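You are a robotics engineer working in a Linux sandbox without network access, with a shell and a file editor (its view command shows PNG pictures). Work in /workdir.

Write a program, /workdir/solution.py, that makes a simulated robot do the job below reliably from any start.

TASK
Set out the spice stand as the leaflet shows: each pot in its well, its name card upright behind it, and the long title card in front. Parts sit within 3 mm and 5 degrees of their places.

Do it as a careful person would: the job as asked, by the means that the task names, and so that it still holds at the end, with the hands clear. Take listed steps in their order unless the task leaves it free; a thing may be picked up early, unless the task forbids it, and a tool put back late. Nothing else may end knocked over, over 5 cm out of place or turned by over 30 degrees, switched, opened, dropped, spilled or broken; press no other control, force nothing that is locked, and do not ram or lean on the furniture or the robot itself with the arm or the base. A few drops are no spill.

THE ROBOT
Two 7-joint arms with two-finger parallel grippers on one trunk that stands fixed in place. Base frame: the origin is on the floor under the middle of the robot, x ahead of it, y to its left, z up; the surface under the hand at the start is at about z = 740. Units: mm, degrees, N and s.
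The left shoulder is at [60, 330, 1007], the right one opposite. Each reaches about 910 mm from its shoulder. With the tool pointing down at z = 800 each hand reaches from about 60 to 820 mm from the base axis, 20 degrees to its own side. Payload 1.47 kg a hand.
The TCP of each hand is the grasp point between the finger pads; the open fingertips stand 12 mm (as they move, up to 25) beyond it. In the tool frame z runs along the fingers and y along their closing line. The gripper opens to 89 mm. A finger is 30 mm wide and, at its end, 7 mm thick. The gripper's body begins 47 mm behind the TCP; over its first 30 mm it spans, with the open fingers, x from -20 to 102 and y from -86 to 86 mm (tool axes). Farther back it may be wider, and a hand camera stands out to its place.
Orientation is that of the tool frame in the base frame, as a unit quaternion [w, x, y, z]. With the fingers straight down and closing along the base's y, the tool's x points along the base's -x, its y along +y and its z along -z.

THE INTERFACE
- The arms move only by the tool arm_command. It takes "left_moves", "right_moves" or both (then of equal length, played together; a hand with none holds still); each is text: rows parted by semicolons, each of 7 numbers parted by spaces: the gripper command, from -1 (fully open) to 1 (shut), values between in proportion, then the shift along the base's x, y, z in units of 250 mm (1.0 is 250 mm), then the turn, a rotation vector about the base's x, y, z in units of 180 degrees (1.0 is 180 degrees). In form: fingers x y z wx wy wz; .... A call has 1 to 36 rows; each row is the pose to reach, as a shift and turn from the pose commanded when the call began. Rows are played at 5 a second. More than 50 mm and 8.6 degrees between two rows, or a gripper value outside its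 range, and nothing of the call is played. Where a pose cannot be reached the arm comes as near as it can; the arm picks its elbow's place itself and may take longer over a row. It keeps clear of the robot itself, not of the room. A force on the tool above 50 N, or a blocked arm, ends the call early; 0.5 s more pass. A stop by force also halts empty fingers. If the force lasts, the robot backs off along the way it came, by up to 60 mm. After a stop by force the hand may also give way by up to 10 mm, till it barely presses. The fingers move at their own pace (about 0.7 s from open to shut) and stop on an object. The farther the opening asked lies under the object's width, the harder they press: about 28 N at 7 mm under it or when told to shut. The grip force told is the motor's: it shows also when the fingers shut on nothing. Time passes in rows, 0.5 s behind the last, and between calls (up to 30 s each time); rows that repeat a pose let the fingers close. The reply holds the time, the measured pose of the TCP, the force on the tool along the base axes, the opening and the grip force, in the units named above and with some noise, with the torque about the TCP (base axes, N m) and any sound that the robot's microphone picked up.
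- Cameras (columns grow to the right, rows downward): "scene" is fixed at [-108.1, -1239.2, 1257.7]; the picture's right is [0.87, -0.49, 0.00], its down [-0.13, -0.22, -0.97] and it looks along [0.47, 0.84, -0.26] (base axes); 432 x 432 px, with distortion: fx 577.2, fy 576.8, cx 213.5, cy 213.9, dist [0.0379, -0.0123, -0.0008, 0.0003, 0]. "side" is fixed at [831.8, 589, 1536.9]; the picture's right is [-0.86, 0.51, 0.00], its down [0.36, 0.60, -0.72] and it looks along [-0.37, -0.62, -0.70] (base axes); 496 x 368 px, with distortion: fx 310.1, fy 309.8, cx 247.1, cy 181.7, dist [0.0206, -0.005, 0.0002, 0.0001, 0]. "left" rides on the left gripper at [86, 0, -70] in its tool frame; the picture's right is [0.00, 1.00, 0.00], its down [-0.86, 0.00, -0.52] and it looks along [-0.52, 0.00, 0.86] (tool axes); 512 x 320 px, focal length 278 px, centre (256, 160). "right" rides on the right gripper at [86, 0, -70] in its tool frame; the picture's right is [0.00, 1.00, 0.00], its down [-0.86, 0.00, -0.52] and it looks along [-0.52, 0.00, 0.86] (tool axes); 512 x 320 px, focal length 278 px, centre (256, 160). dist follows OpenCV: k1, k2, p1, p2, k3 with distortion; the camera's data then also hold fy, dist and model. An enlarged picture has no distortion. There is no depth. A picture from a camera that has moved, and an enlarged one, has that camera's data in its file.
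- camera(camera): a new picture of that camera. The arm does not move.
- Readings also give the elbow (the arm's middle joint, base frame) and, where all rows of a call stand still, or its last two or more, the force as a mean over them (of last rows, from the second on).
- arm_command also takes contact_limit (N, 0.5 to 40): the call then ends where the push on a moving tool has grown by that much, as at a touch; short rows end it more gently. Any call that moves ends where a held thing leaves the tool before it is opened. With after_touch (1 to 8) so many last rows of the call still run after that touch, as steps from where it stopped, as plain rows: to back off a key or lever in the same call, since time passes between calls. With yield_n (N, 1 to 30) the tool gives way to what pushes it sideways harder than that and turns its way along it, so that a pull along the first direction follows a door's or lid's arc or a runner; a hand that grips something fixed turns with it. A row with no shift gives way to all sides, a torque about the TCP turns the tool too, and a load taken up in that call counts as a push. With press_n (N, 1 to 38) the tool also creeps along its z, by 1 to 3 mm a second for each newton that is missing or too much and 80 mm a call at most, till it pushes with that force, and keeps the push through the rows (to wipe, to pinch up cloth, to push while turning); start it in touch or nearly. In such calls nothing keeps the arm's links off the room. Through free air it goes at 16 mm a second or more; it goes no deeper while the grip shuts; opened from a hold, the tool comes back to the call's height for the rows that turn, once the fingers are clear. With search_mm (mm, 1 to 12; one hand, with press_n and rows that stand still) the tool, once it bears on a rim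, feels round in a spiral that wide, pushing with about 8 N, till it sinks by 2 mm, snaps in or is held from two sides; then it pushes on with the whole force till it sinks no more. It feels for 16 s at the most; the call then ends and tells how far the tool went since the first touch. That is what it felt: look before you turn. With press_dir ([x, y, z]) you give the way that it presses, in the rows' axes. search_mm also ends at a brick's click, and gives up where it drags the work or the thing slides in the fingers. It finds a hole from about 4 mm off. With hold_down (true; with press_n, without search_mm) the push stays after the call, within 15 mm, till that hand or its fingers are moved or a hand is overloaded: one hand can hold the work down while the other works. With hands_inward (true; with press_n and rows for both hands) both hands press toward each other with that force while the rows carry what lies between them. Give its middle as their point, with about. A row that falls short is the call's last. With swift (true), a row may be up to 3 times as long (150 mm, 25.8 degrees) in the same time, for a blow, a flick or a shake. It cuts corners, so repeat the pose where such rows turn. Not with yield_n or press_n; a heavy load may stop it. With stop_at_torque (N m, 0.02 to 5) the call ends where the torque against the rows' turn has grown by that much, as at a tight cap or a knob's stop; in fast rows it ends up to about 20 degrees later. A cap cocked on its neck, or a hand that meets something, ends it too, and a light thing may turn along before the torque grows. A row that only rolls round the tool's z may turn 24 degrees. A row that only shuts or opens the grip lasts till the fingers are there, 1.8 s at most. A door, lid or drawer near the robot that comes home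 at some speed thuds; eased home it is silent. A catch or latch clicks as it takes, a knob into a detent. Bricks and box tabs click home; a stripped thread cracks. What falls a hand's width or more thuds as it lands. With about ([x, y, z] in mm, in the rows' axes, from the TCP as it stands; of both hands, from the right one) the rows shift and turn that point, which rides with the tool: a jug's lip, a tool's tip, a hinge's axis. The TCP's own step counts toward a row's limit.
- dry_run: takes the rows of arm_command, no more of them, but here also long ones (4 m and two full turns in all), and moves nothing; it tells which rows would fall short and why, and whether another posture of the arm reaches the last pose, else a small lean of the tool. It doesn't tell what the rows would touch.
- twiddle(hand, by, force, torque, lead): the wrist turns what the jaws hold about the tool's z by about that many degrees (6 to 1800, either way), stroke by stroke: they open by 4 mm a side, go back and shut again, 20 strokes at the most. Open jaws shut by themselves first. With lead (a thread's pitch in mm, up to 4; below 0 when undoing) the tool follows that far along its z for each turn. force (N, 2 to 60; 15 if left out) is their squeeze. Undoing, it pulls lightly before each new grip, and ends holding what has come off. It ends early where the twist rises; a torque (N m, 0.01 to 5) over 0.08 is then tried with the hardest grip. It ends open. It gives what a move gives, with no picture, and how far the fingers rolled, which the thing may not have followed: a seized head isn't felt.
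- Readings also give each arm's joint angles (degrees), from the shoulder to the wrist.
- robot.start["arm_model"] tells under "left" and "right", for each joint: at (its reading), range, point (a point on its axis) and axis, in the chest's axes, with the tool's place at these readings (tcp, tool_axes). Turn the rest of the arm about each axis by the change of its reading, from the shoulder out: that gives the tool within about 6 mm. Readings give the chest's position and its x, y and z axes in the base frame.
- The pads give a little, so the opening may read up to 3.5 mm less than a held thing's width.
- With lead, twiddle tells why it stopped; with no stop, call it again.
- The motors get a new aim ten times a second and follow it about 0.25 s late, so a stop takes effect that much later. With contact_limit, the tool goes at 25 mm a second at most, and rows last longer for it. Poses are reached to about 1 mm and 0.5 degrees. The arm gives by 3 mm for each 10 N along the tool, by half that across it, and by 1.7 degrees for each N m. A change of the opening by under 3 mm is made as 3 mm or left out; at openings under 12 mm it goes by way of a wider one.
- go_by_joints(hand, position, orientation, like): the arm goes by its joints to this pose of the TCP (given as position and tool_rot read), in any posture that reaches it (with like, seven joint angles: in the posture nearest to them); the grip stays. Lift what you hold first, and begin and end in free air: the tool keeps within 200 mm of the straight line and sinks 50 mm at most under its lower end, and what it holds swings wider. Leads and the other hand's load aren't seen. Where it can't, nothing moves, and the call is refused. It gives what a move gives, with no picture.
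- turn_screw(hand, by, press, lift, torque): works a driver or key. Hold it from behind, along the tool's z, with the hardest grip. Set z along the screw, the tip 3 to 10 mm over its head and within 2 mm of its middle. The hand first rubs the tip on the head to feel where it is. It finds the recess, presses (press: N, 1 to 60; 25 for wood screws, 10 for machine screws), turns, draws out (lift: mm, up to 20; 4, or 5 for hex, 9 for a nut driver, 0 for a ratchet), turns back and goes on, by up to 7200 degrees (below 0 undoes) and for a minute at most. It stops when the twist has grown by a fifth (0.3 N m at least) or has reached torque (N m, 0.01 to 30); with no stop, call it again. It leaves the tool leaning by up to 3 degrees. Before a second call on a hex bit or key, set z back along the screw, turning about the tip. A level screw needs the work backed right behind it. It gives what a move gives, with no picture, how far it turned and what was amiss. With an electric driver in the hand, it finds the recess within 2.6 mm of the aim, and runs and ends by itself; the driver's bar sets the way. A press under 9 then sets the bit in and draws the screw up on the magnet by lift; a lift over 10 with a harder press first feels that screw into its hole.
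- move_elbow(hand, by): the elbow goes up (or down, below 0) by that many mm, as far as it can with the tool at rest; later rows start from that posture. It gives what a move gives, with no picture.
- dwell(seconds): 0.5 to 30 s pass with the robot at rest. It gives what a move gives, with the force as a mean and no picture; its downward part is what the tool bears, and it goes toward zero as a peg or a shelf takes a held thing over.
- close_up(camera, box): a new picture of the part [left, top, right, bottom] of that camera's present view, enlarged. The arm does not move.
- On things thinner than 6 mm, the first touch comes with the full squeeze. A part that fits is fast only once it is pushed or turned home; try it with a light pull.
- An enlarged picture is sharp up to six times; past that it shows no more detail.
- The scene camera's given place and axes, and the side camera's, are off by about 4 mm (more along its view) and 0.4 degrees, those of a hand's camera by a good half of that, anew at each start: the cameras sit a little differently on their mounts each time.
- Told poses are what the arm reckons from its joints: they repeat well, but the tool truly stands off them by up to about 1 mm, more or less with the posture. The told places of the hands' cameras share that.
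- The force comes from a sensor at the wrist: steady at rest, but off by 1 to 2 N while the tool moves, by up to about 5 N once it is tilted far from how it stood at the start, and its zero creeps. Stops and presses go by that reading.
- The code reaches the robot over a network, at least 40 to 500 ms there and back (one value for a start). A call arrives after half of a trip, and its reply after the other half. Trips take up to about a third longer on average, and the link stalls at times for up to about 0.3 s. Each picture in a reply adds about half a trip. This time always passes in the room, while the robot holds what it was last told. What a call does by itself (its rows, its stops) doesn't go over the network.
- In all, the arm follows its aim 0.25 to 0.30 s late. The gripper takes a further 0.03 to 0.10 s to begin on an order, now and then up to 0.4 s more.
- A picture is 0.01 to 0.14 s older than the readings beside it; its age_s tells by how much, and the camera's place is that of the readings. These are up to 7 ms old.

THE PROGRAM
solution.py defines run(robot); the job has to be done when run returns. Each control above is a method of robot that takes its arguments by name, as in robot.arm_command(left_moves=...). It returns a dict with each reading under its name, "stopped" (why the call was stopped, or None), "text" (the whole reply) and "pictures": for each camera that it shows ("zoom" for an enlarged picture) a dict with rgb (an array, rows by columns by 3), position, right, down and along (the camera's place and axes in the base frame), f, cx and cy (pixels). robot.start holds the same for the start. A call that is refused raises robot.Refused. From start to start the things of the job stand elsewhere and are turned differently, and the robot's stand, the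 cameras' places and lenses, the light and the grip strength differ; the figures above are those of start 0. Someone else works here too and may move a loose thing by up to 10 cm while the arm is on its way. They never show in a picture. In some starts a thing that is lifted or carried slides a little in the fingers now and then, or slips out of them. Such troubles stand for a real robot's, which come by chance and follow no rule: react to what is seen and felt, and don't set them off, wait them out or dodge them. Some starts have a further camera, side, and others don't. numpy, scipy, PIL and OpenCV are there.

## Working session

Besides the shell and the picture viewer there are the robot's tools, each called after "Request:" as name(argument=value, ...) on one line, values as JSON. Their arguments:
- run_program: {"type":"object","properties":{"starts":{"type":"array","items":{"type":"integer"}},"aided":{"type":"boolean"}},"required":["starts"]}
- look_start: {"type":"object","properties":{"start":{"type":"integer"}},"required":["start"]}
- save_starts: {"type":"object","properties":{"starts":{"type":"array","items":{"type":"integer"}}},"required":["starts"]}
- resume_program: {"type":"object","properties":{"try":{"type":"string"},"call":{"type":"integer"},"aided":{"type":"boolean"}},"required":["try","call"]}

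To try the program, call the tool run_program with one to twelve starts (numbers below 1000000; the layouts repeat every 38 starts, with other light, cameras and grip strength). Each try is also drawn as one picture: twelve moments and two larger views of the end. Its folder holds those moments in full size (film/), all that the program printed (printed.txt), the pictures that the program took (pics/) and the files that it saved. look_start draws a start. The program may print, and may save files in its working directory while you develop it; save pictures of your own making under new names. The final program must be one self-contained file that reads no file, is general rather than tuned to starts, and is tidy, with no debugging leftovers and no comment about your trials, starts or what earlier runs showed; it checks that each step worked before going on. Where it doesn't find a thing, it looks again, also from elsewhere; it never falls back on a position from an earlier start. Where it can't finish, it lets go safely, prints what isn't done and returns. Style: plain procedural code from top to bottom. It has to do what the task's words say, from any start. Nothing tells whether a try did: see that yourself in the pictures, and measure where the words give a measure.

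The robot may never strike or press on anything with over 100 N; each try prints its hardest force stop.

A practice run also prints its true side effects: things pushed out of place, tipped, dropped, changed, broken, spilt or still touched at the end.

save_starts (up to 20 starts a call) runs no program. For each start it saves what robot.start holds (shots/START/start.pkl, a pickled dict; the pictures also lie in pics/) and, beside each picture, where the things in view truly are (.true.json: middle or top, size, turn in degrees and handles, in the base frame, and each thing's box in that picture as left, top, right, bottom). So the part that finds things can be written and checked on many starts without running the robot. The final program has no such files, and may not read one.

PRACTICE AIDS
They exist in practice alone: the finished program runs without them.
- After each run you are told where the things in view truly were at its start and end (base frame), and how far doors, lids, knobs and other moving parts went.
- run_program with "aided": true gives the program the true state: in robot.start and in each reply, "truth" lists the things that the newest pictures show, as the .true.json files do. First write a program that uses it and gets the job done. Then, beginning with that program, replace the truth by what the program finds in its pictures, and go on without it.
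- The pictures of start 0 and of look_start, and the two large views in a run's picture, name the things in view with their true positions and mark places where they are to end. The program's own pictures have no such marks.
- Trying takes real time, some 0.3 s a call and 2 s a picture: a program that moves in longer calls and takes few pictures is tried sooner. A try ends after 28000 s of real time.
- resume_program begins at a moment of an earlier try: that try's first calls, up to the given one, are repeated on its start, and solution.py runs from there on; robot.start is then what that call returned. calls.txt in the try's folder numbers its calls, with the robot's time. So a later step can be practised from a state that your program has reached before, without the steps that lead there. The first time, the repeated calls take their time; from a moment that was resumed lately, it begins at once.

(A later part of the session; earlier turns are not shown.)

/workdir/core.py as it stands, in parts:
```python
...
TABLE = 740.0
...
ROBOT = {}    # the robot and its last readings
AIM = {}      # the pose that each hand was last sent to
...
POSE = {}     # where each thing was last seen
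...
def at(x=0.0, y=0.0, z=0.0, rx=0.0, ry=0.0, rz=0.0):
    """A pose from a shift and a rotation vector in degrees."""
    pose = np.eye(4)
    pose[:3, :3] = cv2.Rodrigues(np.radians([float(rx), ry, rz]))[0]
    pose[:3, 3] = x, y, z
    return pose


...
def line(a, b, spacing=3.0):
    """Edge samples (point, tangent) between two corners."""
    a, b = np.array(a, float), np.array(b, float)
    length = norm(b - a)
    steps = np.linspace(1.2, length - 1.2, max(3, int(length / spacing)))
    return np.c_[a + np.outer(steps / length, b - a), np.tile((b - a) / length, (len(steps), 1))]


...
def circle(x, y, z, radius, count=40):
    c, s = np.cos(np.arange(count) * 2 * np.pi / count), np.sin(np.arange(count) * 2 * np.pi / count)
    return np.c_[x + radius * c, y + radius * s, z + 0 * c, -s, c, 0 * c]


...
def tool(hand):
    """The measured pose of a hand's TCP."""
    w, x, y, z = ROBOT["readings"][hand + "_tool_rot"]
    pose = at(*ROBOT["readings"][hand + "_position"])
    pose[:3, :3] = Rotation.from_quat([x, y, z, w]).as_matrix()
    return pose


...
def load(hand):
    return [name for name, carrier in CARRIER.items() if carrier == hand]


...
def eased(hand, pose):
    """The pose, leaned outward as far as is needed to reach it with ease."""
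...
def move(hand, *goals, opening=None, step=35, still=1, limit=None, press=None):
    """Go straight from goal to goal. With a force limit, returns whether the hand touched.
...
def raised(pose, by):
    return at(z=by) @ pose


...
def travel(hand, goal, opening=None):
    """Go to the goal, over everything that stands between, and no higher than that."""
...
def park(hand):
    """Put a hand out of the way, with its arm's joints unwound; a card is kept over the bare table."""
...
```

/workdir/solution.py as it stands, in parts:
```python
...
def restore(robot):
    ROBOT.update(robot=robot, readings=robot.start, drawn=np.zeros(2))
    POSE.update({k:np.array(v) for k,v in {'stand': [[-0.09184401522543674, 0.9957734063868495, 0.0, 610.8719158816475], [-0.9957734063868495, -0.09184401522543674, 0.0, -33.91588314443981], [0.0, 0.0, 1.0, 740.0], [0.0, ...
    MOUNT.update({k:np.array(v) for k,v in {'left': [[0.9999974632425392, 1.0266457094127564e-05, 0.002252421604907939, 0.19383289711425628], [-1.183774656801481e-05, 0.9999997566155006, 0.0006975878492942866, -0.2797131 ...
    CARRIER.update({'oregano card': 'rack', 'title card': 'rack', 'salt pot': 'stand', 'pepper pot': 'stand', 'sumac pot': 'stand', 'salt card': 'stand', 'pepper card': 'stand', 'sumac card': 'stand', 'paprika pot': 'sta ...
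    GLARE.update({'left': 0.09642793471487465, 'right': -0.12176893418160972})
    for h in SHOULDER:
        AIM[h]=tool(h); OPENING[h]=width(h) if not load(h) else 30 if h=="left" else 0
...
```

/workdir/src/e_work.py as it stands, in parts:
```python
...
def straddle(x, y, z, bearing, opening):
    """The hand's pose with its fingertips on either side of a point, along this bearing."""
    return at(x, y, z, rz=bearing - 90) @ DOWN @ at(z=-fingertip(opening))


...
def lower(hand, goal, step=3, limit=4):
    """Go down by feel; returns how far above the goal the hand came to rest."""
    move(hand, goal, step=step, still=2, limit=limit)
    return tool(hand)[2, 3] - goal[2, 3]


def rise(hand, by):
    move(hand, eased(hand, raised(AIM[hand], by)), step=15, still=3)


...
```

```bash
cd /workdir && grep -v -E "  fit |  park " runs/074_start1003/log.txt | cut -c1-190 | head -150
```

```text
 979.0   mv r [ 719. -239.  909.] e [ 0.3 -0.3 -0.6] 0.4 sl 41 roll 99 w 88.8 F [-0.  0.  0.] j [ 7 44 -8]  
 979.0 TUMBLED v1 turmeric card [ 798. -194.  752.] tilt 109 top 1 q 0.96 True TRUE [797.0, -196.0, 753.0] 110
 991.5   mv r [ 769. -202.  903.] e [-0.4 -0.4  0. ] 0.1 sl 39 roll 305 w 88.8 F [-0.  0.  0.] j [-3 48 22]  
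 991.5 TUMBLED v2 turmeric card [ 799. -196.  752.] tilt 109 top 2 q 0.96 True TRUE [797.0, -196.0, 753.0] 110
rack [ 677.82 -281.04  740.      0.      0.    -88.36]
 991.5 DRAWRACK
1004.6   mv r [ 678. -281.  849.] e [0.1 0.2 0.1] 0.4 sl 99 roll 87 w 31.5 F [-0.  0.  0.] j [ 19  37 -18]  
1008.6   mv r [ 678. -281.  780.] e [ 0.4  0.2 -0.2] 0.2 sl 104 roll 87 w 31.5 F [-0.  0.  0.] j [ 18  43 -17]  
1008.6   lower short 0.2
1010.5   mv r [ 678. -281.  780.] e [0. 0. 0.] 0.0 sl 104 roll 87 w 18.1 F [-1. -0.  1.] j [ 18  43 -17]  
1013.7   mv r [ 678. -315.  780.] e [-0.   0.1 -0.4] 0.2 sl 106 roll 90 w 18.1 F [1. 2. 1.] j [ 15  43 -17]  
1015.4   mv r [ 678. -316.  779.] e [0. 0. 0.] 0.0 sl 106 roll 90 w 31.5 F [0. 0. 0.] j [ 15  43 -17]  
1017.8   mv r [ 678. -315.  849.] e [-0.2  0.2 -0.1] 0.1 sl 100 roll 90 w 31.5 F [-0.  0.  0.] j [ 16  37 -19]  
1026.9   mv r [ 566. -240. 1025.] e [ 0.1  0.  -0.1] 0.2 sl 183 roll 329 w 88.4 F [-0.  0. -0.] j [ 3 -1  9]  
rack [ 677.48 -313.97  740.      0.      0.    -88.11]
1026.9 PART turmeric card
1030.0   mv r [ 570. -264. 1025.] e [-0.2 -0.3  0.2] 0.2 sl 181 roll 327 w 88.4 F [ 0. -0.  0.] j [ 2 -1  8]  
1041.3   mv r [ 768. -199.  902.] e [0.2 0.3 0.3] 0.3 sl 38 roll 49 w 88.4 F [0. 0. 0.] j [ 24  48 -22]  
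1041.3 TUMBLED v5 turmeric card [ 801. -225.  750.] tilt 107 top 6 q 0.96 True TRUE [799.0, -226.0, 752.0] 108
1055.1   mv r [ 771. -231.  901.] e [-0.3  0.1  0. ] 0.2 sl 42 roll 307 w 88.4 F [-0.  0.  0.] j [-6 48 23]  
1055.1 TUMBLED v6 turmeric card [ 800. -226.  751.] tilt 107 top 6 q 0.95 True TRUE [799.0, -226.0, 752.0] 108
1070.9   mv r [ 129. -700.  815.] e [ 0.7  0.1 -0.2] 0.3 sl 343 roll 79 w 14.5 F [-0.  0.  0.] j [-61  -2 -19]  
1074.7   mv r [ 130. -700.  755.] e [-0.3  0.1 -0.2] 0.2 sl 348 roll 79 w 14.5 F [0. 0. 0.] j [-61  10 -17]  
1074.7   lower short 0.2
1085.1   mv r [ 232. -700.  755.] e [147.5   0.1  -0.2] 0.2 sl 317 roll 65 w 14.5 F [-1.  0.  0.] j [-50  14 -14] stopped in row 13 (right hand): the force on the tool changed by as much as 
1086.6   mv r [ 222. -700.  759.] e [0.2 0.1 0.2] 0.1 sl 321 roll 66 w 14.5 F [0. 0. 0.] j [-51  12 -14]  
1089.0   mv r [ 222. -700.  829.] e [0.  0.1 0.4] 0.0 sl 314 roll 66 w 14.5 F [0. 0. 0.] j [-49   1 -17]  
1089.0 EDGE 247.5
1089.0 SLIDE turmeric card [ 801. -225.  750.] tilt 107 top 6 op 16 [ 790. -180.  783.] [ 0.14  0.03 -0.99] roll 254 by [ -4. -53.]
1111.2   mv r [ 223. -700.  854.] e [-0.4 -0.1 -0.2] 0.1 sl 308 roll 66 w 14.5 F [-0.  0.  0.] j [-49  -2 -17]  
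1120.1   mv r [ 790. -180.  853.] e [ 0.2 -0.2  0.4] 0.4 sl 16 roll 254 w 14.5 F [-0.  0.  0.] j [ 1 61 24]  
1122.0   mv r [ 790. -181.  833.] e [-0.7  0.   0. ] 0.5 sl 16 roll 254 w 14.5 F [0. 0. 0.] j [ 1 63 24]  
1126.0   mv r [ 790. -180.  779.] e [ 0.3  0.2 -0.1] 0.3 sl 13 roll 254 w 14.5 F [0. 0. 0.] j [ 2 68 23]  
1126.0   lower short 0.2
1128.7   mv r [ 789. -205.  783.] e [28.2  1.   1.3] 0.3 sl 19 roll 256 w 14.5 F [0. 0. 0.] j [-1 66 23] stopped in row 9 (right hand): the force on the tool changed by as much as was asked;
1129.7   mv r [ 788. -203.  786.] e [-0.2 -0.8 -0.8] 0.1 sl 19 roll 256 w 14.5 F [-0.  0.  0.] j [-1 66 23]  
1132.2   mv r [ 788. -202.  856.] e [ 0.3 -0.9 -0.4] 0.4 sl 17 roll 256 w 14.5 F [-0.  0.  0.] j [-1 60 24]  
1135.5   mv r [ 775. -254.  903.] e [ 0.4 -0.5 -0.2] 0.5 sl 30 roll 323 w 88.8 F [-0.  0.  0.] j [-12  53  34]  
1135.5 TUMBLED v7 turmeric card [ 802. -243.  751.] tilt 105 top 14 q 0.94 True TRUE [801.0, -243.0, 752.0] 105
1149.5   mv r [ 772. -244.  902.] e [ 0.3  0.4 -0.2] 0.2 sl 42 roll 37 w 88.8 F [0. 0. 0.] j [ 16  46 -14]  
1149.5 TUMBLED v8 turmeric card [ 802. -242.  751.] tilt 105 top 14 q 0.96 True TRUE [801.0, -243.0, 752.0] 105
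1149.5 SLIDE turmeric card [ 802. -242.  751.] tilt 105 top 14 op 16 [ 806. -193.  780.] [ 0.2   0.04 -0.98] roll 261 by [   7. -214.]
1177.2   mv r [ 805. -193.  830.] e [ 0.1 -0.5 -0.6] 0.2 sl 14 roll 261 w 15.5 F [0. 0. 0.] j [ 1 64 22]  
1181.2   mv r [ 805. -194.  776.] e [-0.1 -0.7 -0.2] 0.2 sl 16 roll 261 w 15.5 F [0. 0. 0.] j [ 1 68 21]  
1181.2   lower short 0.1
1183.6   mv r [ 806. -214.  782.] e [193.3  -0.4   3.7] 0.3 sl 19 roll 262 w 15.1 F [ 1. -0.  2.] j [-2 67 24] stopped in row 8 (right hand): the force on the tool changed by as much as was 
1184.6   mv r [ 806. -210.  782.] e [ 1.5 -0.4  2.6] 0.1 sl 18 roll 262 w 15.5 F [-0.  0.  0.] j [-2 67 24]  
1187.1   mv r [ 806. -210.  852.] e [ 0.  -0.4  0. ] 0.0 sl 14 roll 262 w 15.5 F [0. 0. 0.] j [-2 62 25]  
1190.2   mv r [ 773. -266.  906.] e [ 0.2  0.1 -0.1] 0.3 sl 42 roll 325 w 88.8 F [0. 0. 0.] j [-16  50  36]  
1190.2 TUMBLED v9 turmeric card [ 804. -253.  750.] tilt 105 top 10 q 0.96 True TRUE [803.0, -254.0, 751.0] 106
1203.6   mv r [ 774. -255.  902.] e [-0.1  0.  -0.3] 0.1 sl 41 roll 38 w 88.8 F [0. 0. 0.] j [ 14  47 -14]  
1203.6 TUMBLED v10 turmeric card [ 804. -252.  750.] tilt 105 top 10 q 0.97 True TRUE [803.0, -254.0, 751.0] 106
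1203.6 SLIDE turmeric card [ 804. -252.  750.] tilt 105 top 10 op 16 [ 789. -208.  779.] [ 0.12  0.02 -0.99] roll 260 by [   0. -130.]
1233.5   mv r [ 788. -209.  829.] e [-0.5 -0.5 -0.8] 0.1 sl 17 roll 260 w 15.5 F [0. 0. 0.] j [ 0 62 22]  
1237.4   mv r [ 790. -208.  780.] e [ 0.   1.3 -5.7] 0.2 sl 15 roll 260 w 15.5 F [0. 0. 1.] j [ 0 67 21] stopped in row 15 (right hand): the force on the tool changed by as much as was asked
1237.4   lower short 5.8
1240.1   mv r [ 789. -237.  782.] e [101.3   0.1   1.4] 0.2 sl 19 roll 262 w 15.5 F [0. 0. 0.] j [-3 65 22] stopped in row 10 (right hand): the force on the tool changed by as much as was as
1241.1   mv r [ 789. -234.  784.] e [ 1.1 -0.6  1.4] 0.0 sl 19 roll 262 w 15.5 F [ 0. -0.  0.] j [-3 65 22]  
1243.5   mv r [ 789. -234.  855.] e [-0.4  0.5 -1. ] 0.2 sl 14 roll 262 w 15.5 F [0. 0. 0.] j [-2 61 22]  
1251.8   mv r [ 774. -282.  904.] e [ 0.3 -0.4 -0.6] 0.4 sl 43 roll 41 w 88.8 F [0. 0. 0.] j [ 14  46 -17]  
1251.8 TUMBLED v11 turmeric card [ 813. -266.  750.] tilt 104 top 31 q 0.94 True TRUE [812.0, -267.0, 751.0] 105
1266.3   mv r [ 783. -271.  901.] e [-0.3 -0.9 -0.2] 0.2 sl 34 roll 325 w 88.8 F [0. 0. 0.] j [-13  52  33]  
1266.3 TUMBLED v12 turmeric card [ 814. -267.  749.] tilt 104 top 31 q 0.94 True TRUE [812.0, -267.0, 751.0] 105
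1266.3 SLIDE turmeric card [ 814. -267.  749.] tilt 104 top 31 op 16 [ 813. -212.  772.] [ 0.22  0.04 -0.97] roll 263 by [   6. -186.]
1278.5   mv r [ 813. -212.  823.] e [-0.6  0.1 -0.5] 0.1 sl 14 roll 263 w 15.5 F [0. 0. 0.] j [ 0 65 21]  
1282.5   mv r [ 813. -212.  770.] e [ 0.1  0.2 -1. ] 0.1 sl 15 roll 263 w 15.5 F [0. 0. 1.] j [ 0 69 20] stopped in row 16 (right hand): the force on the tool changed by as much as was asked
1282.5   lower short 1.0
1292.6   mv r [ 820. -398.  773.] e [-0.5  0.5 -0.3] 0.1 sl 13 roll 278 w 15.5 F [0. 0. 0.] j [-15  70  21]  
1293.9   mv r [ 819. -396.  776.] e [-0.6 -0.2 -0.1] 0.1 sl 14 roll 278 w 15.5 F [0. 0. 0.] j [-15  69  21]  
1296.3   mv r [ 820. -396.  846.] e [-0.3  0.  -0.2] 0.2 sl 14 roll 278 w 15.5 F [0. 0. 0.] j [-15  63  22]  
1304.5   mv r [ 786. -445.  900.] e [-0.2  0.3  0.4] 0.3 sl 35 roll 53 w 88.8 F [ 0. -0.  0.] j [  2  50 -19]  
1304.5 TUMBLED v13 turmeric card [ 840. -319.  741.] tilt 92 top -127 q 0.31 True TRUE [838.0, -322.0, 741.0] 90
1317.2   mv r [ 786. -450.  900.] e [-0.4  0.3  0.7] 0.1 sl 32 roll 324 w 88.8 F [0. 0. 0.] j [-25  52  29]  
1317.2 TUMBLED v14 turmeric card [ 824. -456.  747.] tilt 85 top -147 q -0.00 False TRUE [838.0, -322.0, 741.0] 90
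1326.5   mv r [ 783. -446.  900.] e [ 0.5 -0.2  0.1] 0.1 sl 41 roll 128 w 88.8 F [0. 0. 0.] j [-5 47 -6]  
1326.5 TUMBLED v15 turmeric card [ 841. -352.  775.] tilt 32 top -141 q 0.40 True TRUE [838.0, -322.0, 741.0] 90
1336.8   mv r [ 703. -394. 1025.] e [-0.6 -0.1  0.1] 0.3 sl 65 roll 325 w 88.8 F [0. 0. 0.] j [-23  29  28]  
1336.8 TUMBLED v16 turmeric card [ 843. -321.  735.] tilt 89 top 52 q 0.92 True TRUE [838.0, -322.0, 741.0] 90
1343.1   mv r [ 802. -301.  882.] e [ 0.1 -0.5  0.3] 0.2 sl 33 roll 325 w 88.8 F [0. 0. 0.] j [-8 54 24]  
1343.1 TUMBLED v17 turmeric card [ 840. -322.  740.] tilt 89 top 52 q 0.97 True TRUE [838.0, -322.0, 741.0] 90
1358.0   mv r [ 800. -342.  888.] e [-0.1  0.  -0.2] 0.2 sl 37 roll 33 w 88.8 F [0. 0. 0.] j [  6  51 -16]  
1358.0 TUMBLED v18 turmeric card [ 840. -320.  740.] tilt 89 top 52 q 0.95 True TRUE [838.0, -322.0, 741.0] 90
1358.0 SLIDE turmeric card [ 840. -322.  741.] tilt 89 top 52 op 16 [ 828. -264.  768.] [ 0.26  0.02 -0.97] roll 266 by [   3. -102.]
1383.7   mv r [ 827. -264.  818.] e [ 0.1 -0.3 -0.1] 0.1 sl 15 roll 266 w 15.5 F [0. 0. 0.] j [-3 65 19]  
1387.4   mv r [ 827. -263.  770.] e [ 0.3  1.2 -5.4] 0.1 sl 15 roll 266 w 15.5 F [0. 0. 1.] j [-3 69 18] stopped in row 14 (right hand): the force on the tool changed by as much as was asked
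1387.4   lower short 5.5
1390.4   mv r [ 831. -366.  769.] e [-1.  -0.5  0.2] 0.1 sl 13 roll 275 w 15.1 F [0. 2. 3.] j [-11  70  19]  
1392.2   mv r [ 831. -363.  774.] e [ 0.1  0.7 -1.1] 0.2 sl 14 roll 275 w 15.5 F [0. 0. 0.] j [-11  70  19]  
1395.5   mv r [ 832. -363.  842.] e [0.1 0.6 0.2] 0.2 sl 14 roll 275 w 15.5 F [0. 0. 0.] j [-12  63  20]  
1398.8   mv r [ 803. -405.  888.] e [-0.5 -0.3  0.1] 0.0 sl 33 roll 333 w 88.8 F [ 0.  0. -0.] j [-17  53  25]  
1398.8 TUMBLED v19 turmeric card [ 867. -367.  740.] tilt 89 top 64 q 0.98 True TRUE [865.0, -367.0, 741.0] 90
1413.1   mv r [ 818. -376.  886.] e [-0.3  0.2  0. ] 0.3 sl 31 roll 20 w 88.8 F [0. 0. 0.] j [  7  54 -22]  
1413.1 TUMBLED v20 turmeric card [ 867. -365.  740.] tilt 89 top 63 q 0.97 True TRUE [865.0, -367.0, 741.0] 90
1413.1 SLIDE turmeric card [ 867. -367.  741.] tilt 89 top 64 op 16 [ 888. -325.  772.] [ 0.48  0.01 -0.87] roll 243 by [-167. -344.]
1426.8   mv r [ 889. -325.  821.] e [-0.3  0.1  0.7] 0.2 sl 14 roll 243 w 16.4 F [0. 0. 0.] j [-6 69 14]  
1430.6   mv r [ 888. -324.  773.] e [ 1.3  2.  -4.6] 0.8 sl 6 roll 244 w 16.4 F [0. 0. 1.] j [-5 77 14] stopped in row 15 (right hand): the force on the tool changed by as much as was asked;
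1430.6   lower short 5.2
Trouble: the right arm was stopped: stopped in row 19 (right hand): the force on the tool passed its limit at 52 N (the readings are from after the stop); the commanded pose is now the measu
1435.2 REGROUP stopped in row 19 (right hand): the force on the tool passed its limit at 52 N (the readings are from after the stop); the commanded pose is now the measured one lost {'turmer
1438.0   mv r [ 825. -458.  954.] e [ 0.9 -0.2  1.7] 1.2 sl 45 roll 259 w 16.4 F [0. 0. 0.] j [-25  46  24]  
1444.1   mv l [ 492.  -34. 1025.] e [ 0.  -0.2 -0.4] 0.4 sl 133 roll 40 w 88.8 F [-0. -0.  1.] j [10 12 36]  
1444.1 PULL [0. 0. 0.]
1444.1 PART turmeric card
1452.0   mv r [ 569. -264. 1025.] e [ 0.5 -0.1 -0.1] 0.2 sl 182 roll 327 w 88.8 F [0. 0. 0.] j [-9 -1 19]  
1456.5   mv r [ 803. -405.  888.] e [-0.3 -0.1  0.1] 0.1 sl 33 roll 333 w 88.8 F [0. 0. 0.] j [-10  51  11]  
1456.5 TUMBLED v23 turmeric card [ 782. -461.  741.] tilt 89 top 31 q 0.98 True TRUE [781.0, -461.0, 741.0] 90
1470.5   mv r [ 748. -481.  890.] e [-0.6 -0.4 -0.3] 0.4 sl 55 roll 45 w 88.8 F [ 0.  0. -0.] j [  4  48 -32]  
1470.5 TUMBLED v24 turmeric card [ 783. -459.  740.] tilt 89 top 31 q 0.97 True TRUE [781.0, -461.0, 741.0] 90
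1470.5 SLIDE turmeric card [ 782. -461.  741.] tilt 89 top 31 op 0 [ 833. -452.  767.] [ 0.35 -0.05 -0.93] roll 280 by [-382.  -13.]
1484.4   mv r [ 833. -452.  817.] e [-0.1 -0.2  0.1] 0.3 sl 26 roll 281 w 0.0 F [0. 0. 0.] j [-12  61   6]  
1488.2   mv r [ 833. -452.  767.] e [-0.2  1.2 -3.8] 0.3 sl 25 roll 281 w 0.0 F [-0.  0.  0.] j [-12  66   5] stopped in row 15 (right hand): the force on the tool changed by as much as was 
1488.2   lower short 4.0
Trouble: the right arm was stopped: it fell short.
1495.1 REGROUP None lost {'turmeric card': array([ 823., -451.,  741.])}  right joints allow a turn about the tool's z of: [350.0, -130.0] 
Trouble: the right arm was stopped: it fell short.
1498.0 REGROUP None lost {'turmeric card': array([ 823., -451.,  741.])} right joints allow a turn about the tool's z of: [330.0, -50.0] 
1499.0   mv r [ 480. -464.  954.] e [-0.2  0.1  0.6] 0.0 sl 327 roll 290 w 0.0 F [0. 0. 0.] j [-70 -26  49]  
1505.1   mv l [ 491.  -34. 1025.] e [ 0.2 -0.1 -0.2] 0.4 sl 132 roll 40 w 88.8 F [-0. -0.  2.] j [11 12 36]  
1505.1 PULL [0. 0. 0.]
1505.1 PART turmeric card
1513.2   mv r [ 570. -264. 1025.] e [-0.   0.3  0.1] 0.1 sl 182 roll 327 w 88.8 F [0. 0. 0.] j [-8 -1 18]  
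1517.9   mv r [ 803. -404.  888.] e [ 0.4 -0.2  0.2] 0.1 sl 34 roll 333 w 88.8 F [0. 0. 0.] j [-10  51  10]  
1517.9 TUMBLED v27 turmeric card [ 783. -396.  741.] tilt 90 top -87 q 0.00 False TRUE [466.0, -479.0, 741.0] 90
1531.0   mv r [ 799. -434.  888.] e [-0.   0.3  0.5] 0.1 sl 34 roll 25 w 88.8 F [0. 0. 0.] j [  7  55 -32]  
1531.0 TUMBLED v28 turmeric card [ 783. -387.  741.] tilt 90 top -88 q 0.00 False TRUE [466.0, -479.0, 741.0] 90
1544.2   mv r [ 803. -405.  888.] e [-0.4 -0.1  0.1] 0.2 sl 33 roll 333 w 88.8 F [-0.  0.  0.] j [-10  51  11]  
1544.2 TUMBLED v29 turmeric card [ 770. -397.  740.] tilt 89 top -87 q 0.00 False TRUE [466.0, -479.0, 741.0] 90
1548.8   mv r [ 725. -383. 1025.] e [0.4 0.1 0.1] 0.3 sl 48 roll 329 w 88.8 F [0. 0. 0.] j [-11  32  14]  
1548.8 TUMBLED v30 turmeric card [ 738. -312.  791.] tilt 37 top 178 q 0.00 False TRUE [466.0, -479.0, 741.0] 90
1553.5   mv r [ 715. -280. 1026.] e [-0.   0.3 -0.7] 0.4 sl 56 roll 330 w 88.8 F [0. 0. 0.] j [-5 30 17]  
1553.5 TUMBLED v31 turmeric card [ 744. -356.  793.] tilt 86 top -89 q 0.02 False TRUE [466.0, -479.0, 741.0] 90
1559.2   mv r [ 729. -484. 1021.] e [ 0.1 -0.  -0. ] 0.1 sl 39 roll 327 w 88.8 F [0. 0. 0.] j [-17  35  10]  
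1559.2 TUMBLED v32 turmeric card [ 712. -822.  742.] tilt 107 top -62 q 0.14 False TRUE [466.0, -479.0, 741.0] 90
1568.5   mv l [718.  43. 924.] e [-0.   0.3 -0. ] 0.2 sl 38 roll 83 w 88.8 F [-1. -0.  1.] j [13 46 18]  
1568.5 TUMBLED v33 turmeric card [753.  31. 772.] tilt 178 top -49 q 0.00 False TRUE [466.0, -479.0, 741.0] 90
1579.1   mv l [718.  38. 924.] e [-0.2  0.   0.1] 0.2 sl 35 roll 309 w 88.8 F [-0.  0.  1.] j [ 36  47 -21]  
1579.1 TUMBLED v34 turmeric card [746.  28. 775.] tilt 174 top -90 q 0.00 False TRUE [466.0, -479.0, 741.0] 90
1583.9   mv l [728. 101. 908.] e [ 0.3  0.6 -0.3] 0.4 sl 65 roll 297 w 88.8 F [-1.  1.  0.] j [18 42 -8]  
1583.9 TUMBLED v35 turmeric card [687.  42. 741.] tilt 90 top 177 q 0.00 False TRUE [466.0, -479.0, 741.0] 90
1595.0   mv l [703. -23. 921.] e [ 0.3  0.  -0.3] 0.2 sl 43 roll 103 w 88.8 F [-1.  0.  1.] j [20 45 15]  
1595.0 TUMBLED v36 turmeric card [741. -44. 769.] tilt 1 top 117 q 0.00 False TRUE [466.0, -479.0, 741.0] 90
1604.1   mv l [703. -28. 921.] e [0.  0.2 0.3] 0.2 sl 38 roll 299 w 88.8 F [-0.  0.  1.] j [ 41  47 -20]  
1604.1 TUMBLED v37 turmeric card [646. -39. 807.] tilt 88 top -109 q 0.05 True TRUE [466.0, -479.0, 741.0] 90
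1609.0   mv l [732.  33. 904.] e [ 0.1 -0.3  0.4] 0.2 sl 35 roll 285 w 88.8 F [-1.  0.  0.] j [18 50 -5]  
1609.0 TUMBLED v38 turmeric card [698.  26. 821.] tilt 90 top -110 q 0.00 False TRUE [466.0, -479.0, 741.0] 90
1613.6   mv l [732.  34. 954.] e [ 0.5 -0.1  0.7] 0.3 sl 25 roll 287 w 88.8 F [-1.  0.  0.] j [18 49 -5]  
1623.2   mv r [ 720. -126.  926.] e [0.1 0.2 0.3] 0.2 sl 36 roll 298 w 88.8 F [0. 0. 0.] j [ 6 45 19]  
1623.2 TUMBLED v39 turmeric card [ 733. -119.  773.] tilt 180 top -95 q -0.00 False TRUE [466.0, -479.0, 741.0] 90
1635.5   mv r [ 705. -148.  922.] e [ 0.5 -0.2 -0.3] 0.2 sl 91 roll 31 w 88.8 F [0. 0. 0.] j [ 32  34 -25]  
1635.5 TUMBLED v40 turmeric card [660. -43. 823.] tilt 130 top -6 q 0.02 False TRUE [466.0, -479.0, 741.0] 90
```

View /workdir/runs/074_start1003/film.png

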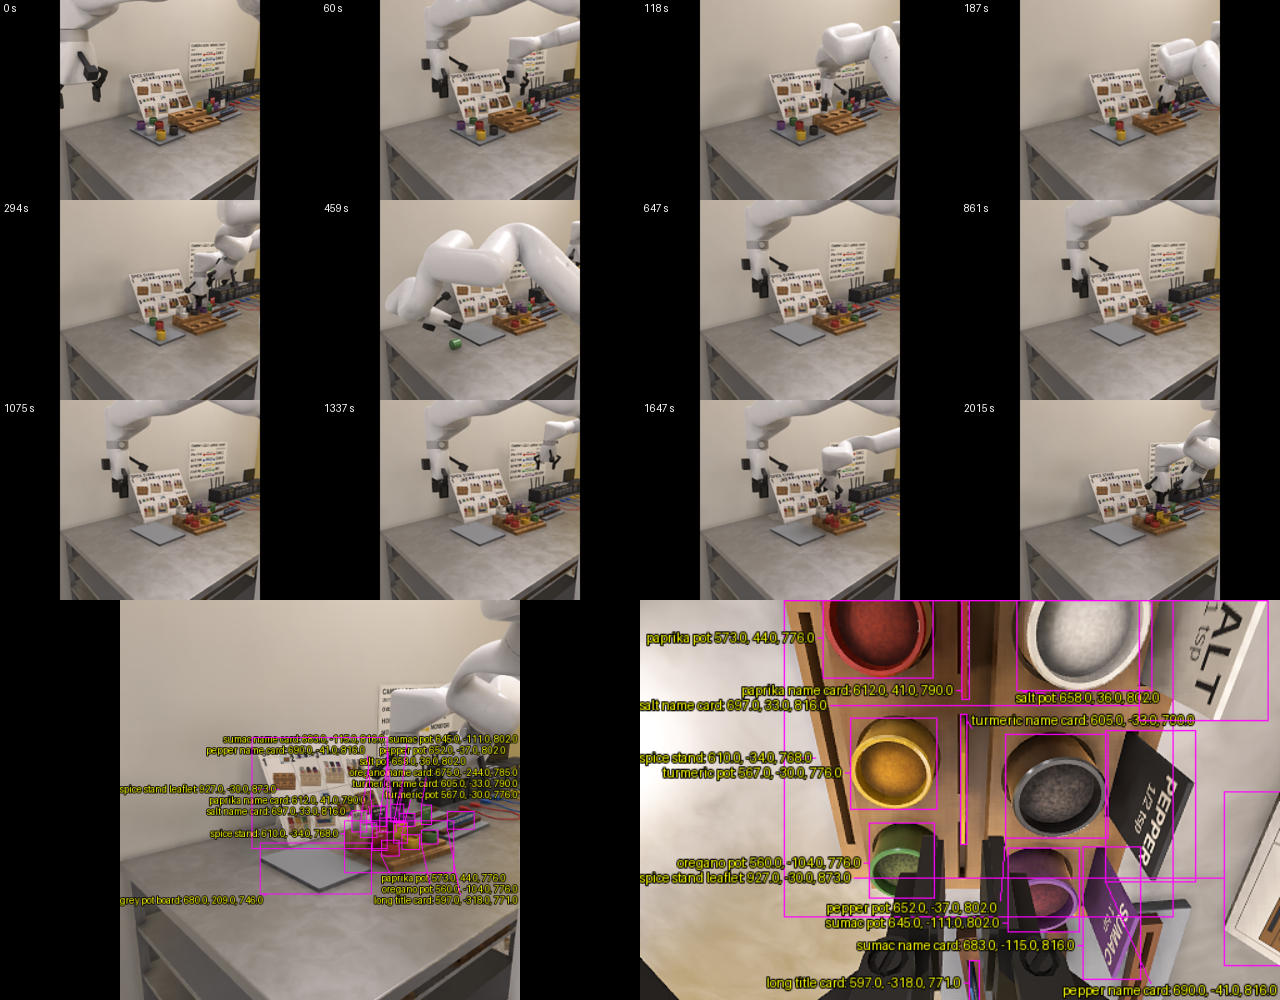

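```bash
cd /workdir && cat dv.py && python3 - <<'E'
from dv import *
import cv2, numpy as np, pickle
ims=[]
for n in (19,20,23,24):
    d=pickle.load(open('runs/074_start1003/v%03d.pkl'%n,'rb'))
    im=cv2.imdecode(d['picture']['png'],1); ims.append(im)
    p=d['picture']
    def pr(X):
        X=np.array(X,float)-np.array(p['position']); z=X@np.array(p['along'])
        return int(X@np.array(p['right'])/z*p['f']+p['cx']), int(X@np.array(p['down'])/z*p['f']+p['cy'])
    cv2.line(im,pr((888,-325,740)),pr((789,-529,740)),(0,0,255),1)
    cv2.circle(im,pr((789,-529,740)),4,(0,255,255),1)
cv2.imwrite('v/a.png',np.vstack([np.hstack(ims[:2]),np.hstack(ims[2:])]))
E
cat src/d_find.py
```

```text
import pickle,glob,time,sys
for f in sorted(glob.glob('/workdir/src/[a-e]_*.py')): exec(open(f).read())
from mont import mont
np.set_printoptions(precision=2,suppress=True,linewidth=170)
def lv(run,n):
    d=pickle.load(open('/workdir/runs/%s/v%03d.pkl'%(run,n),'rb')); p=d['picture']; p['rgb']=cv2.imdecode(p['png'],1)[:,:,::-1]
    for D,k in((POSE,'POSE'),(MOUNT,'MOUNT'),(CARRIER,'CARRIER')): D.clear(); D.update(d[k])
    GLARE.update(d.get('GLARE',dict(left=0.0,right=0.0)))
    v=make_view(p,d['hand'],d['hands']); v['rgb']=p['rgb']; v['tools']=d['tools']; return v
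def draw(v,names=(),sc=2,r=12):
    im=cv2.resize(np.ascontiguousarray(v['rgb'][:,:,::-1]),None,fx=sc,fy=sc,interpolation=cv2.INTER_CUBIC)
    for n in names:
        n,T=(n,POSE[n]) if isinstance(n,str) else n
        e=EDGES[n][in_sight(v,n,T,EDGES[n][:,:3])]
        for x,y in pixels(v,camera_pose(v),placed(T,e[:,:3])): cv2.circle(im,(int((x*sc-0.5)*16),int((y*sc-0.5)*16)),r,(0,255,0) if n in('stand','rack') else (255,0,255),-1,cv2.LINE_AA,4)
    return im
if __name__=='__main__':
    run=sys.argv[1]; sc=float(sys.argv[2]); ims=[]; ns=[int(a) for a in sys.argv[3:] if a.isdigit()]
    for n in ns:
        v=lv(run,n); ims.append(draw(v,[] if 'raw' in sys.argv else list(POSE),sc))
    mont(ims,max(1,int(1600/512/sc)),'/workdir/v/a.png',1,ns)


# ----------------------------------------------------------- finding things

def note(name, pose):
    """Record where a thing is, with all that rides on it."""
    carry_along(name, POSE.get(name, pose), pose)
    POSE[name] = pose


def overviews(hand, around, shifts=((0, 0), (0, 130), (0, -130), (-130, 0), (60, 0))):
    """Views of the table, first at a spot and then about it, each with the place that it shows."""
    for dx, dy in shifts:
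        park(other(hand))
        spot = at(around[0] + dx, around[1] + dy, TABLE)
        bearings = np.arange(0, 70, 5) * (1 if hand == "left" else -1)
        poses = [viewpoint(hand, spot[:3, 3], bearing, 33, 400) for bearing in bearings]
        travel(hand, next((pose for pose in poses if strain(hand, pose) < 3), poses[-1]),
               None if load(hand) else FULLY_OPEN)
        yield take_view(hand), spot


def follow(view, name, reach=10, least=SURE):
    """Find the stand or a board again near where it was; returns whether it is there."""
    guesses = [POSE[name]] + sweep(view, POSE[name], EDGES[name], reach, (-2, 0, 2))
    pose, quality = best_fit(view, name, guesses, FLAT)
    if quality > least:
        note(name, pose)
    return quality > least


def find_stand(hand, around):
    for view, spot in overviews(hand, around):
        pose, quality = best_fit(view, "stand", sweep(view, spot, EDGES["stand"], 220, range(0, 360, 2), 3, 2), FLAT)
        if quality > 0.75 or (quality > SURE and load("stand")):
            if "stand" not in POSE or norm((pose - POSE["stand"])[:2, 3]) > 15:
                ROBOT["home"] = pose
            note("stand", pose)
            return view
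    raise Trouble("the stand was not found")


def calibrate(hand, around):
    """Find the stand, and from three sides of it how the hand's camera sits and how bright it is."""
    side = 1 if hand == "left" else -1
    for _ in range(3):
        views = [find_stand(hand, around)]
        stand = POSE["stand"]
        for bearing in (80 * side, -95 * side):
            travel(hand, viewpoint(hand, placed(stand, (0, 0, 35)), bearing, 21, 240))
            views.append(take_view(hand))
        seen = [best_fit(view, "stand", sweep(view, stand, EDGES["stand"], 16, (-1, 0, 1), 2), (9, 9, 5, 1, 1, 3))
                for view in views]

        def misfit(values):
            truly = inv(stand @ at(values[6], values[7], rz=values[8]))
            each = [parts(truly @ view["pose"] @ at(*values[:6]) @ inv(camera_pose(view)) @ pose)
                    for view, (pose, _) in zip(views, seen)]
            return np.r_[(each / np.repeat((0.4, 0.1), 3)).ravel(), values[:6] / np.repeat((2.5, 0.22), 3)]

        result = least_squares(misfit, np.zeros(9))
        if min(quality for _, quality in seen) > SURE and np.abs(result.fun).max() < 6:
            MOUNT[hand] = at(*result.x[:6])
            GLARE[hand] += float(np.median([shades(view, stand, WALLS)[:, 1] for view in views]) - np.log(145 + 25))
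            note("stand", stand @ at(result.x[6], result.x[7], rz=result.x[8]))
            return
    raise Trouble("the views of the stand do not agree")


def floor_under(pose):
    """The height at which a pot would stand at this place."""
    if "pot board" not in POSE:
        return TABLE + BOARD
    boards = [(POSE[name] @ BOXES[name][0][0], BOXES[name][0][1]) for name in ("pot board", "rack") if name in POSE]
    return TABLE + BOARD * (clearance(np.r_[pose[:2, 3], TABLE + 1], boards) < 8)


def matches(doubts):
    """Pair the colours (rows) with the things seen (columns); the one pair that is left over may be less sure."""
    pairs = list(zip(*linear_sum_assignment(doubts)))
    sure = [pair for pair in pairs if doubts[pair] < ALIKE]
    left_over = doubts.shape == (len(sure) + 1,) * 2
    return [pair for pair in pairs if doubts[pair] < (2.5 if left_over else 1) * ALIKE]


def spot_pots(view, spot, names, reach):
    """Look for these pots standing on a board or on the table; returns the poses found."""
    rim, found, poses = EDGES[POTS[0]][EDGES[POTS[0]][:, 2] > 30], [], []
    known = {name: POSE.pop(name) for name in names if name in POSE}
    for height in (TABLE + BOARD, TABLE):
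        for guess in sweep(view, at(spot[0, 3], spot[1, 3], height), rim, reach, [0], 14):
            if floor_under(guess) == height and clearance(placed(guess, (0, 0, 16)), things()) > 15:
                found.append(fit(view, names[0], guess, UPRIGHT))
    for pose, quality in sorted(found, key=lambda result: -result[1]):
        if quality > SURE and all(norm(pose[:2, 3] - kept[:2, 3]) > 40 for kept in poses):
            poses.append(pose)
    costs = np.array([[colour_doubt(view, name, pose) for pose in poses] for name in names])
    POSE.update(known)
    return {names[i]: poses[j] for i, j in matches(costs)}


def find_pots(around):
    """Find the pots' board and all pots that are not yet in the stand; returns those not found."""
    loose, found = [name for name in POTS if name not in CARRIER], {}
    for view, spot in overviews("left", around):
        if "pot board" not in POSE or not follow(view, "pot board", least=0.4):
            last = POSE.pop("pot board", None)
            seen = spot_pots(view, spot, loose, 260)
            POSE.update(seen)
            middle = at(*np.mean([pose[:2, 3] for pose in seen.values()], axis=0), TABLE) if seen else spot
            guesses = sweep(view, middle, EDGES["pot board"], 110, np.arange(0, 180, 1.5), 3, 2)
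            pose, quality = best_fit(view, "pot board", guesses, FLAT)
            if quality > 0.4 or last is not None:
                POSE["pot board"] = pose if quality > 0.4 else last
        seen = spot_pots(view, spot, loose, 260)
        POSE.update(seen)
        found = {name: pose for name, pose in found.items()
                 if all(norm((pose - new)[:2, 3]) > 30 for new in seen.values())} | seen
        if len(found) == len(loose):
            break
    return [name for name in loose if name not in found]


def rack_views(around, turns=range(-90, 90, 2)):
    """Overviews in which the rack has been found, by its rails and the top edges of the cards in it."""
    tops = [placed_edges(inv(POSE["rack"]) @ POSE[name], EDGES[name][EDGES[name][:, 2] > CARD_SIZE[name][1] - 0.1])
            for name in load("rack")]
    for view, spot in overviews("right", around):
        spot = spot @ at(rz=heading(POSE["rack"][:, 0]))
        note("rack", sweep(view, spot, np.vstack([EDGES["rack"]] + tops), 220, turns, 1, 2)[0])
        if follow(view, "rack"):
            yield view
    raise Trouble("the rack and its cards were not made out")


def find_cards(around):
    """Find the rack, and which card stands in which of its slots."""
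    POSE.update(RACK_SEAT, rack=at())
    CARRIER.update(dict.fromkeys(CARDS, "rack"))
    for view in rack_views(around, range(0, 360, 2)):
        slots = [POSE.pop(name) for name in CARDS[:6]]
        costs = np.array([[colour_doubt(view, name, slot) for slot in slots] for name in CARDS[:6]])
        POSE.update({CARDS[i]: slots[j] for i, j in zip(*linear_sum_assignment(costs))})
        if len(matches(costs)) == len(slots):
            return


def free_slots(name):
    """Where a fallen card may have come to stand: its own slot, and the empty ones of the rack."""
    slots = [POSE["rack"] @ slot for card, slot in RACK_SEAT.items() if CARD_SIZE[card] == CARD_SIZE[name]]
    slots = [slot for slot in slots if all(norm((slot - POSE[card])[:3, 3]) > 20 for card in load("rack"))]
    return [("stand", POSE["stand"] @ SEAT[name])] + [("rack", slot) for slot in slots]


def fit_fallen(view, name, last):
    """A fallen part near its last pose, and how far that can be trusted."""
    if name in CARDS:
        standing = [fit_in_slot(view, name, slot) for _, slot in free_slots(name)]
        options = [(pose, 1.1 * credit(view, name, pose, quality)) for pose, quality in standing]
        return max(options + [fit_strewn(view, name, last, 100)], key=lambda option: option[1])
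    pose, quality = fit_tumbled(view, name, next(blobs(view, name, centre_of(name, last), 36, 1)))
    has_room = centre_of(name, pose)[2] > TABLE + 14 and clearance(centre_of(name, pose), things()) > 0
    return pose, quality * (has_room and colour_doubt(view, name, pose) < ALIKE)


def within_reach(name, pose):
    x, _, z = centre_of(name, pose)
    return x < 900 and -20 < z - TABLE < 130


def bears_out(view, name, pose):
    """Whether a view shows a fallen part at this very pose."""
    if name in POTS:
        fitted, quality = pot_way_up(view, name, pose)
    else:
        fitted, quality = fit(view, name, pose, (0.3,) * 6, 4)
        quality = credit(view, name, fitted, quality)
    return quality > 0.55 and norm((fitted - pose)[:3, 3]) < 5 and fitted[:3, 2] @ pose[:3, 2] > 0.98


def close_look(hand, name, pose, views):
    """A hand's pose that sees a fallen part aslant and unhidden, and from elsewhere than these views."""
    centre, options = centre_of(name, pose), []
    used = [view["pose"][:3, 3] - centre for view in views]
    for bearing, slant in itertools.product(range(-150, 151, 15), (20, 36, 50)):
        goal = viewpoint(hand, centre, bearing, slant, 240)
        eye = placed(goal, (86, 0, -70))
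        ray = (eye - centre) / norm(eye - centre)
        cost = strain(hand, goal) + norm((goal - AIM[hand])[:3, 3]) / 40 + slant / 6
        cost += 50 * abs(abs(ray @ pose[:3, 2 if name in POTS else 1]) - 0.7)
        cost += 20 * sum(ray @ way > 0.93 * norm(way) for way in used)
        cost += 40 * hidden(centre + 25 * ray, eye, things(), 12)[0]
        cost += 10 * max(0, TABLE + 125 - placed(goal, HAND_SKIN[70])[:, 2].min())
        options.append((cost, goal))
    return min(options, key=lambda option: option[0])[1]


def examine(name, pose):
    """Look closely at what may be a fallen part, till two views agree; returns its pose, or None."""
    hand, views, seen = nearer_hand(pose[:3, 3]), [], []
    span = 190 if name in POTS else 130 + 2 * max(CARD_SIZE[name])
    park(other(hand))
    while len(views) < (6 if seen else 3):
        travel(hand, close_look(hand, name, pose, views), FULLY_OPEN)
        views.append(take_view(hand, centre_of(name, pose), span))
        fitted, quality = fit_fallen(views[-1], name, pose)
        if quality > 0.5 and within_reach(name, fitted):
            seen = sorted(seen + [(quality, fitted, views[-1])], key=lambda result: -result[0])
            pose = seen[0][1]
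        for quality, fitted, own in seen:
            if quality > SURE and any(bears_out(view, name, fitted) for view in views if view is not own):
                return fitted
    return None


def glimpses(name, around, shifts):
    """Poses at which the overviews show something like this part."""
    for view, spot in overviews(hand_for(name), around, shifts):
        if name in POTS:
            found = [fit_tumbled(view, name, centre) for centre in blobs(view, name, placed(spot, (0, 0, 48)), 300, 3)]
        else:
            found = [fit_strewn(view, name, spot, 250)]
        for pose, quality in sorted(found, key=lambda result: -result[1]):
            if within_reach(name, pose) and quality > (0.5 if colour_doubt(view, name, pose) < ALIKE else 0.7):
                yield pose


def find_fallen(name):
    """Find a part wherever it has come to rest, and in whatever attitude."""
    x, y, z = LOST[name][:3, 3]
    below = [LOST[name]] if z < TABLE + 50 else [raised(LOST[name], TABLE + BOARD - z)] * (name in CARDS)
    for suspect in itertools.chain(below, glimpses(name, (x, y), [(0, 0), (0, 120), (0, -120)]),
                                   [POSE["stand"] @ at(side, 130) for side in (-74, 0, 74)],
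                                   glimpses(name, (0, y), itertools.product((420, 700), (0, 260, -260)))):
        pose = examine(name, suspect)
        if pose is not None:
            return pose
    raise Trouble("the %s was not found" % name)
```

View /workdir/v/a.png

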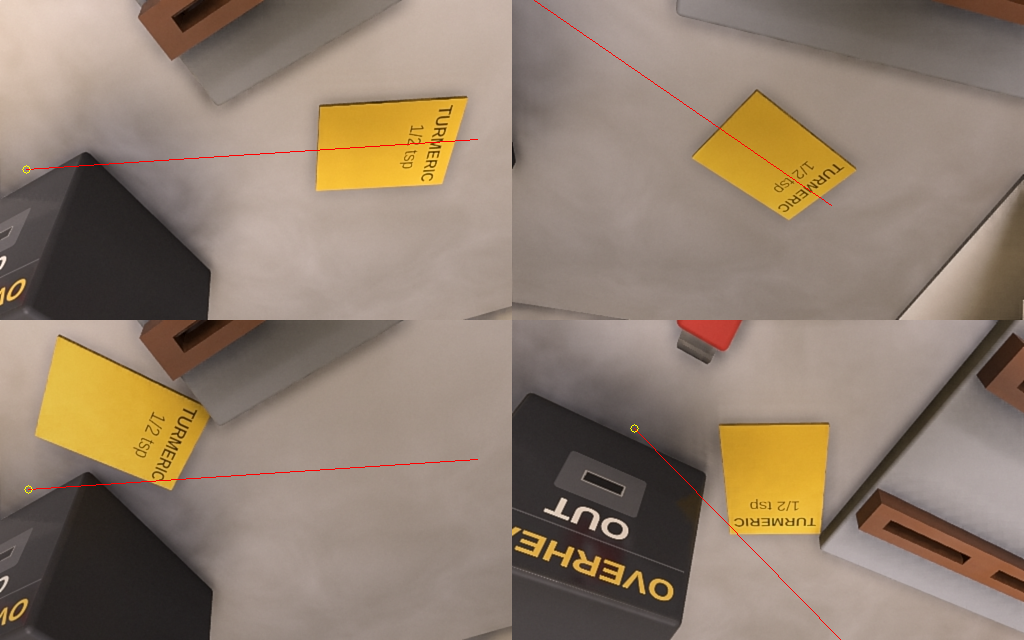

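```bash
cd /workdir && cp x.py x17.py && cat > x.py <<'E'
def run(robot):
    restore(robot); ROBOT["home"]=POSE["stand"]
    park("left")
    s=straddle(700,-465,TABLE,90,16)
    for a,b,lim in (((330,-640),(480,-640),10),((700,-470),(850,-520),10)):
        s=eased("right",straddle(*a,TABLE,90,16))
        travel("right",raised(s,60),16)
        short=lower("right",raised(s,-4),4,3)-4
        try:
            r=move("right",raised(at(b[0]-a[0],b[1]-a[1])@s,short),step=12,still=2,press=4,limit=lim)
            print("R",r,tool("right")[:3,3],ROBOT["readings"]["text"][:600])
        except Exception as e: print("EXC",e)
        move("right",at(-3,0,3)@AIM["right"],still=0)
        rise("right",70)
E
python3 exp.py 073_start1003 72 x.py dev
```

```text
(no output)
```

Request:
resume_program(try="073_start1003", call=370, aided=true)

```text
start 1003: the program ran to its end; ended at 1004 s after 11 calls; force stops 0; side effects: none; picture: runs/075_start1003/film.png
truly, at the start (base frame, mm): spice stand middle [646.0, -35.0, 768.0], turned -95.0 degrees; paprika pot middle [692.0, 182.0, 771.0], turned 1.0 degrees; paprika name card middle [760.0, -352.0, 785.0], turned -88.0 degrees; turmeric pot middle [600.0, 250.0, 771.0], turned -90.0 degrees; turmeric name card middle [756.0, -208.0, 785.0], turned -88.0 degrees; oregano pot middle [760.0, 168.0, 771.0], turned -90.0 degrees; oregano name card middle [676.0, -210.0, 785.0], turned -88.0 degrees; salt pot middle [680.0, 250.0, 771.0], turned -90.0 degrees; salt name card middle [680.0, -354.0, 785.0], turned -88.0 degrees; pepper pot middle [600.0, 168.0, 771.0], turned -90.0 degrees; pepper name card middle [758.0, -280.0, 785.0], turned -88.0 degrees; sumac pot middle [760.0, 250.0,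 771.0], turned -90.0 degrees; sumac name card middle [678.0, -282.0, 785.0], turned -88.0 degrees; long title card middle [598.0, -284.0, 771.0], turned -88.0 degrees; red lead middle [606.0, -560.0, 743.0]; blue lead middle [606.0, -710.0, 743.0]
truly, at the end (base frame, mm): spice stand middle [610.0, -34.0, 768.0], turned -95.0 degrees; paprika pot middle [573.0, 44.0, 776.0], turned -5.0 degrees; paprika name card middle [612.0, 41.0, 790.0], turned -95.0 degrees; turmeric pot middle [567.0, -30.0, 776.0], turned -116.0 degrees; turmeric name card middle [797.0, -196.0, 753.0], turned -88.0 degrees; oregano pot middle [560.0, -104.0, 776.0], turned 20.0 degrees; oregano name card middle [676.0, -210.0, 785.0], turned -88.0 degrees; salt pot middle [658.0, 36.0, 802.0], turned -105.0 degrees; salt name card middle [697.0, 33.0, 816.0], turned -95.0 degrees; pepper pot middle [652.0, -37.0, 802.0], turned -115.0 degrees; pepper name card middle [690.0, -41.0, 816.0], turned -95.0 degrees; sumac pot middle [645.0, -111.0, 802.0], turned -145.0 degrees; sumac name card middle [683.0, -115.0, 816.0], turned -95.0 degrees; long title card middle [598.0, -284.0, 771.0], turned -88.0 degrees; red plug middle [715.0, -523.0, 747.0], turned -90.0 degrees; red plug middle [715.0, -598.0, 747.0], turned -90.0 degrees
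R True [ 338.9 -641.3  766. ] clock: 987.1
left_position: [560.1, 480.1, 1019.6]
left_tool_rot: [0.0, -0.61, 0.793, 0.0]
left_wrist_force: [0.0, 0.2, 0.2]
left_ft_torque: [-0.02, -0.01, 0.0]
left_width: 88.8
left_grasp_force: 0.1
left_joint angles: [-24.7, 8.7, 8.7, 97.8, -1.4, 73.6, -120.7]
left_elbow: [150.1, 363.0, 1289.0]
right_position: [338.9, -641.3, 766.0]
right_tool_rot: [0.0, -0.003, 1.0, -0.003]
right_wrist_force: [-0.1, 0.1, 0.0]
right_ft_torque: [0.0, -0.03, 0.0]
right_width: 15.5
right_grasp_force: 0.0
right_joint angles: [-26.9, 13.5, -20.1, 140.0, 9.5, 27.4, 124.7]
right_elbow: [156.1, -399.1, 1280.1]
right
R True [ 707.1 -472.5  766.6] clock: 999.9
left_position: [560.2, 480.1, 1019.6]
left_tool_rot: [0.0, -0.61, 0.793, 0.0]
left_wrist_force: [-0.1, -0.5, 0.1]
left_ft_torque: [0.06, -0.02, -0.01]
left_width: 88.8
left_grasp_force: 0.0
left_joint angles: [-24.7, 8.7, 8.7, 97.8, -1.4, 73.6, -120.7]
left_elbow: [150.1, 363.0, 1289.0]
right_position: [707.1, -472.5, 766.6]
right_tool_rot: [0.001, -0.001, 1.0, 0.001]
right_wrist_force: [0.3, 0.1, 0.4]
right_ft_torque: [-0.01, -0.02, -0.02]
right_width: 15.5
right_grasp_force: 0.0
right_joint angles: [-6.8, 51.9, -8.4, 73.7, 8.2, 54.9, 163.2]
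right_elbow: [320.0, -368.9, 1147.0]
r
```

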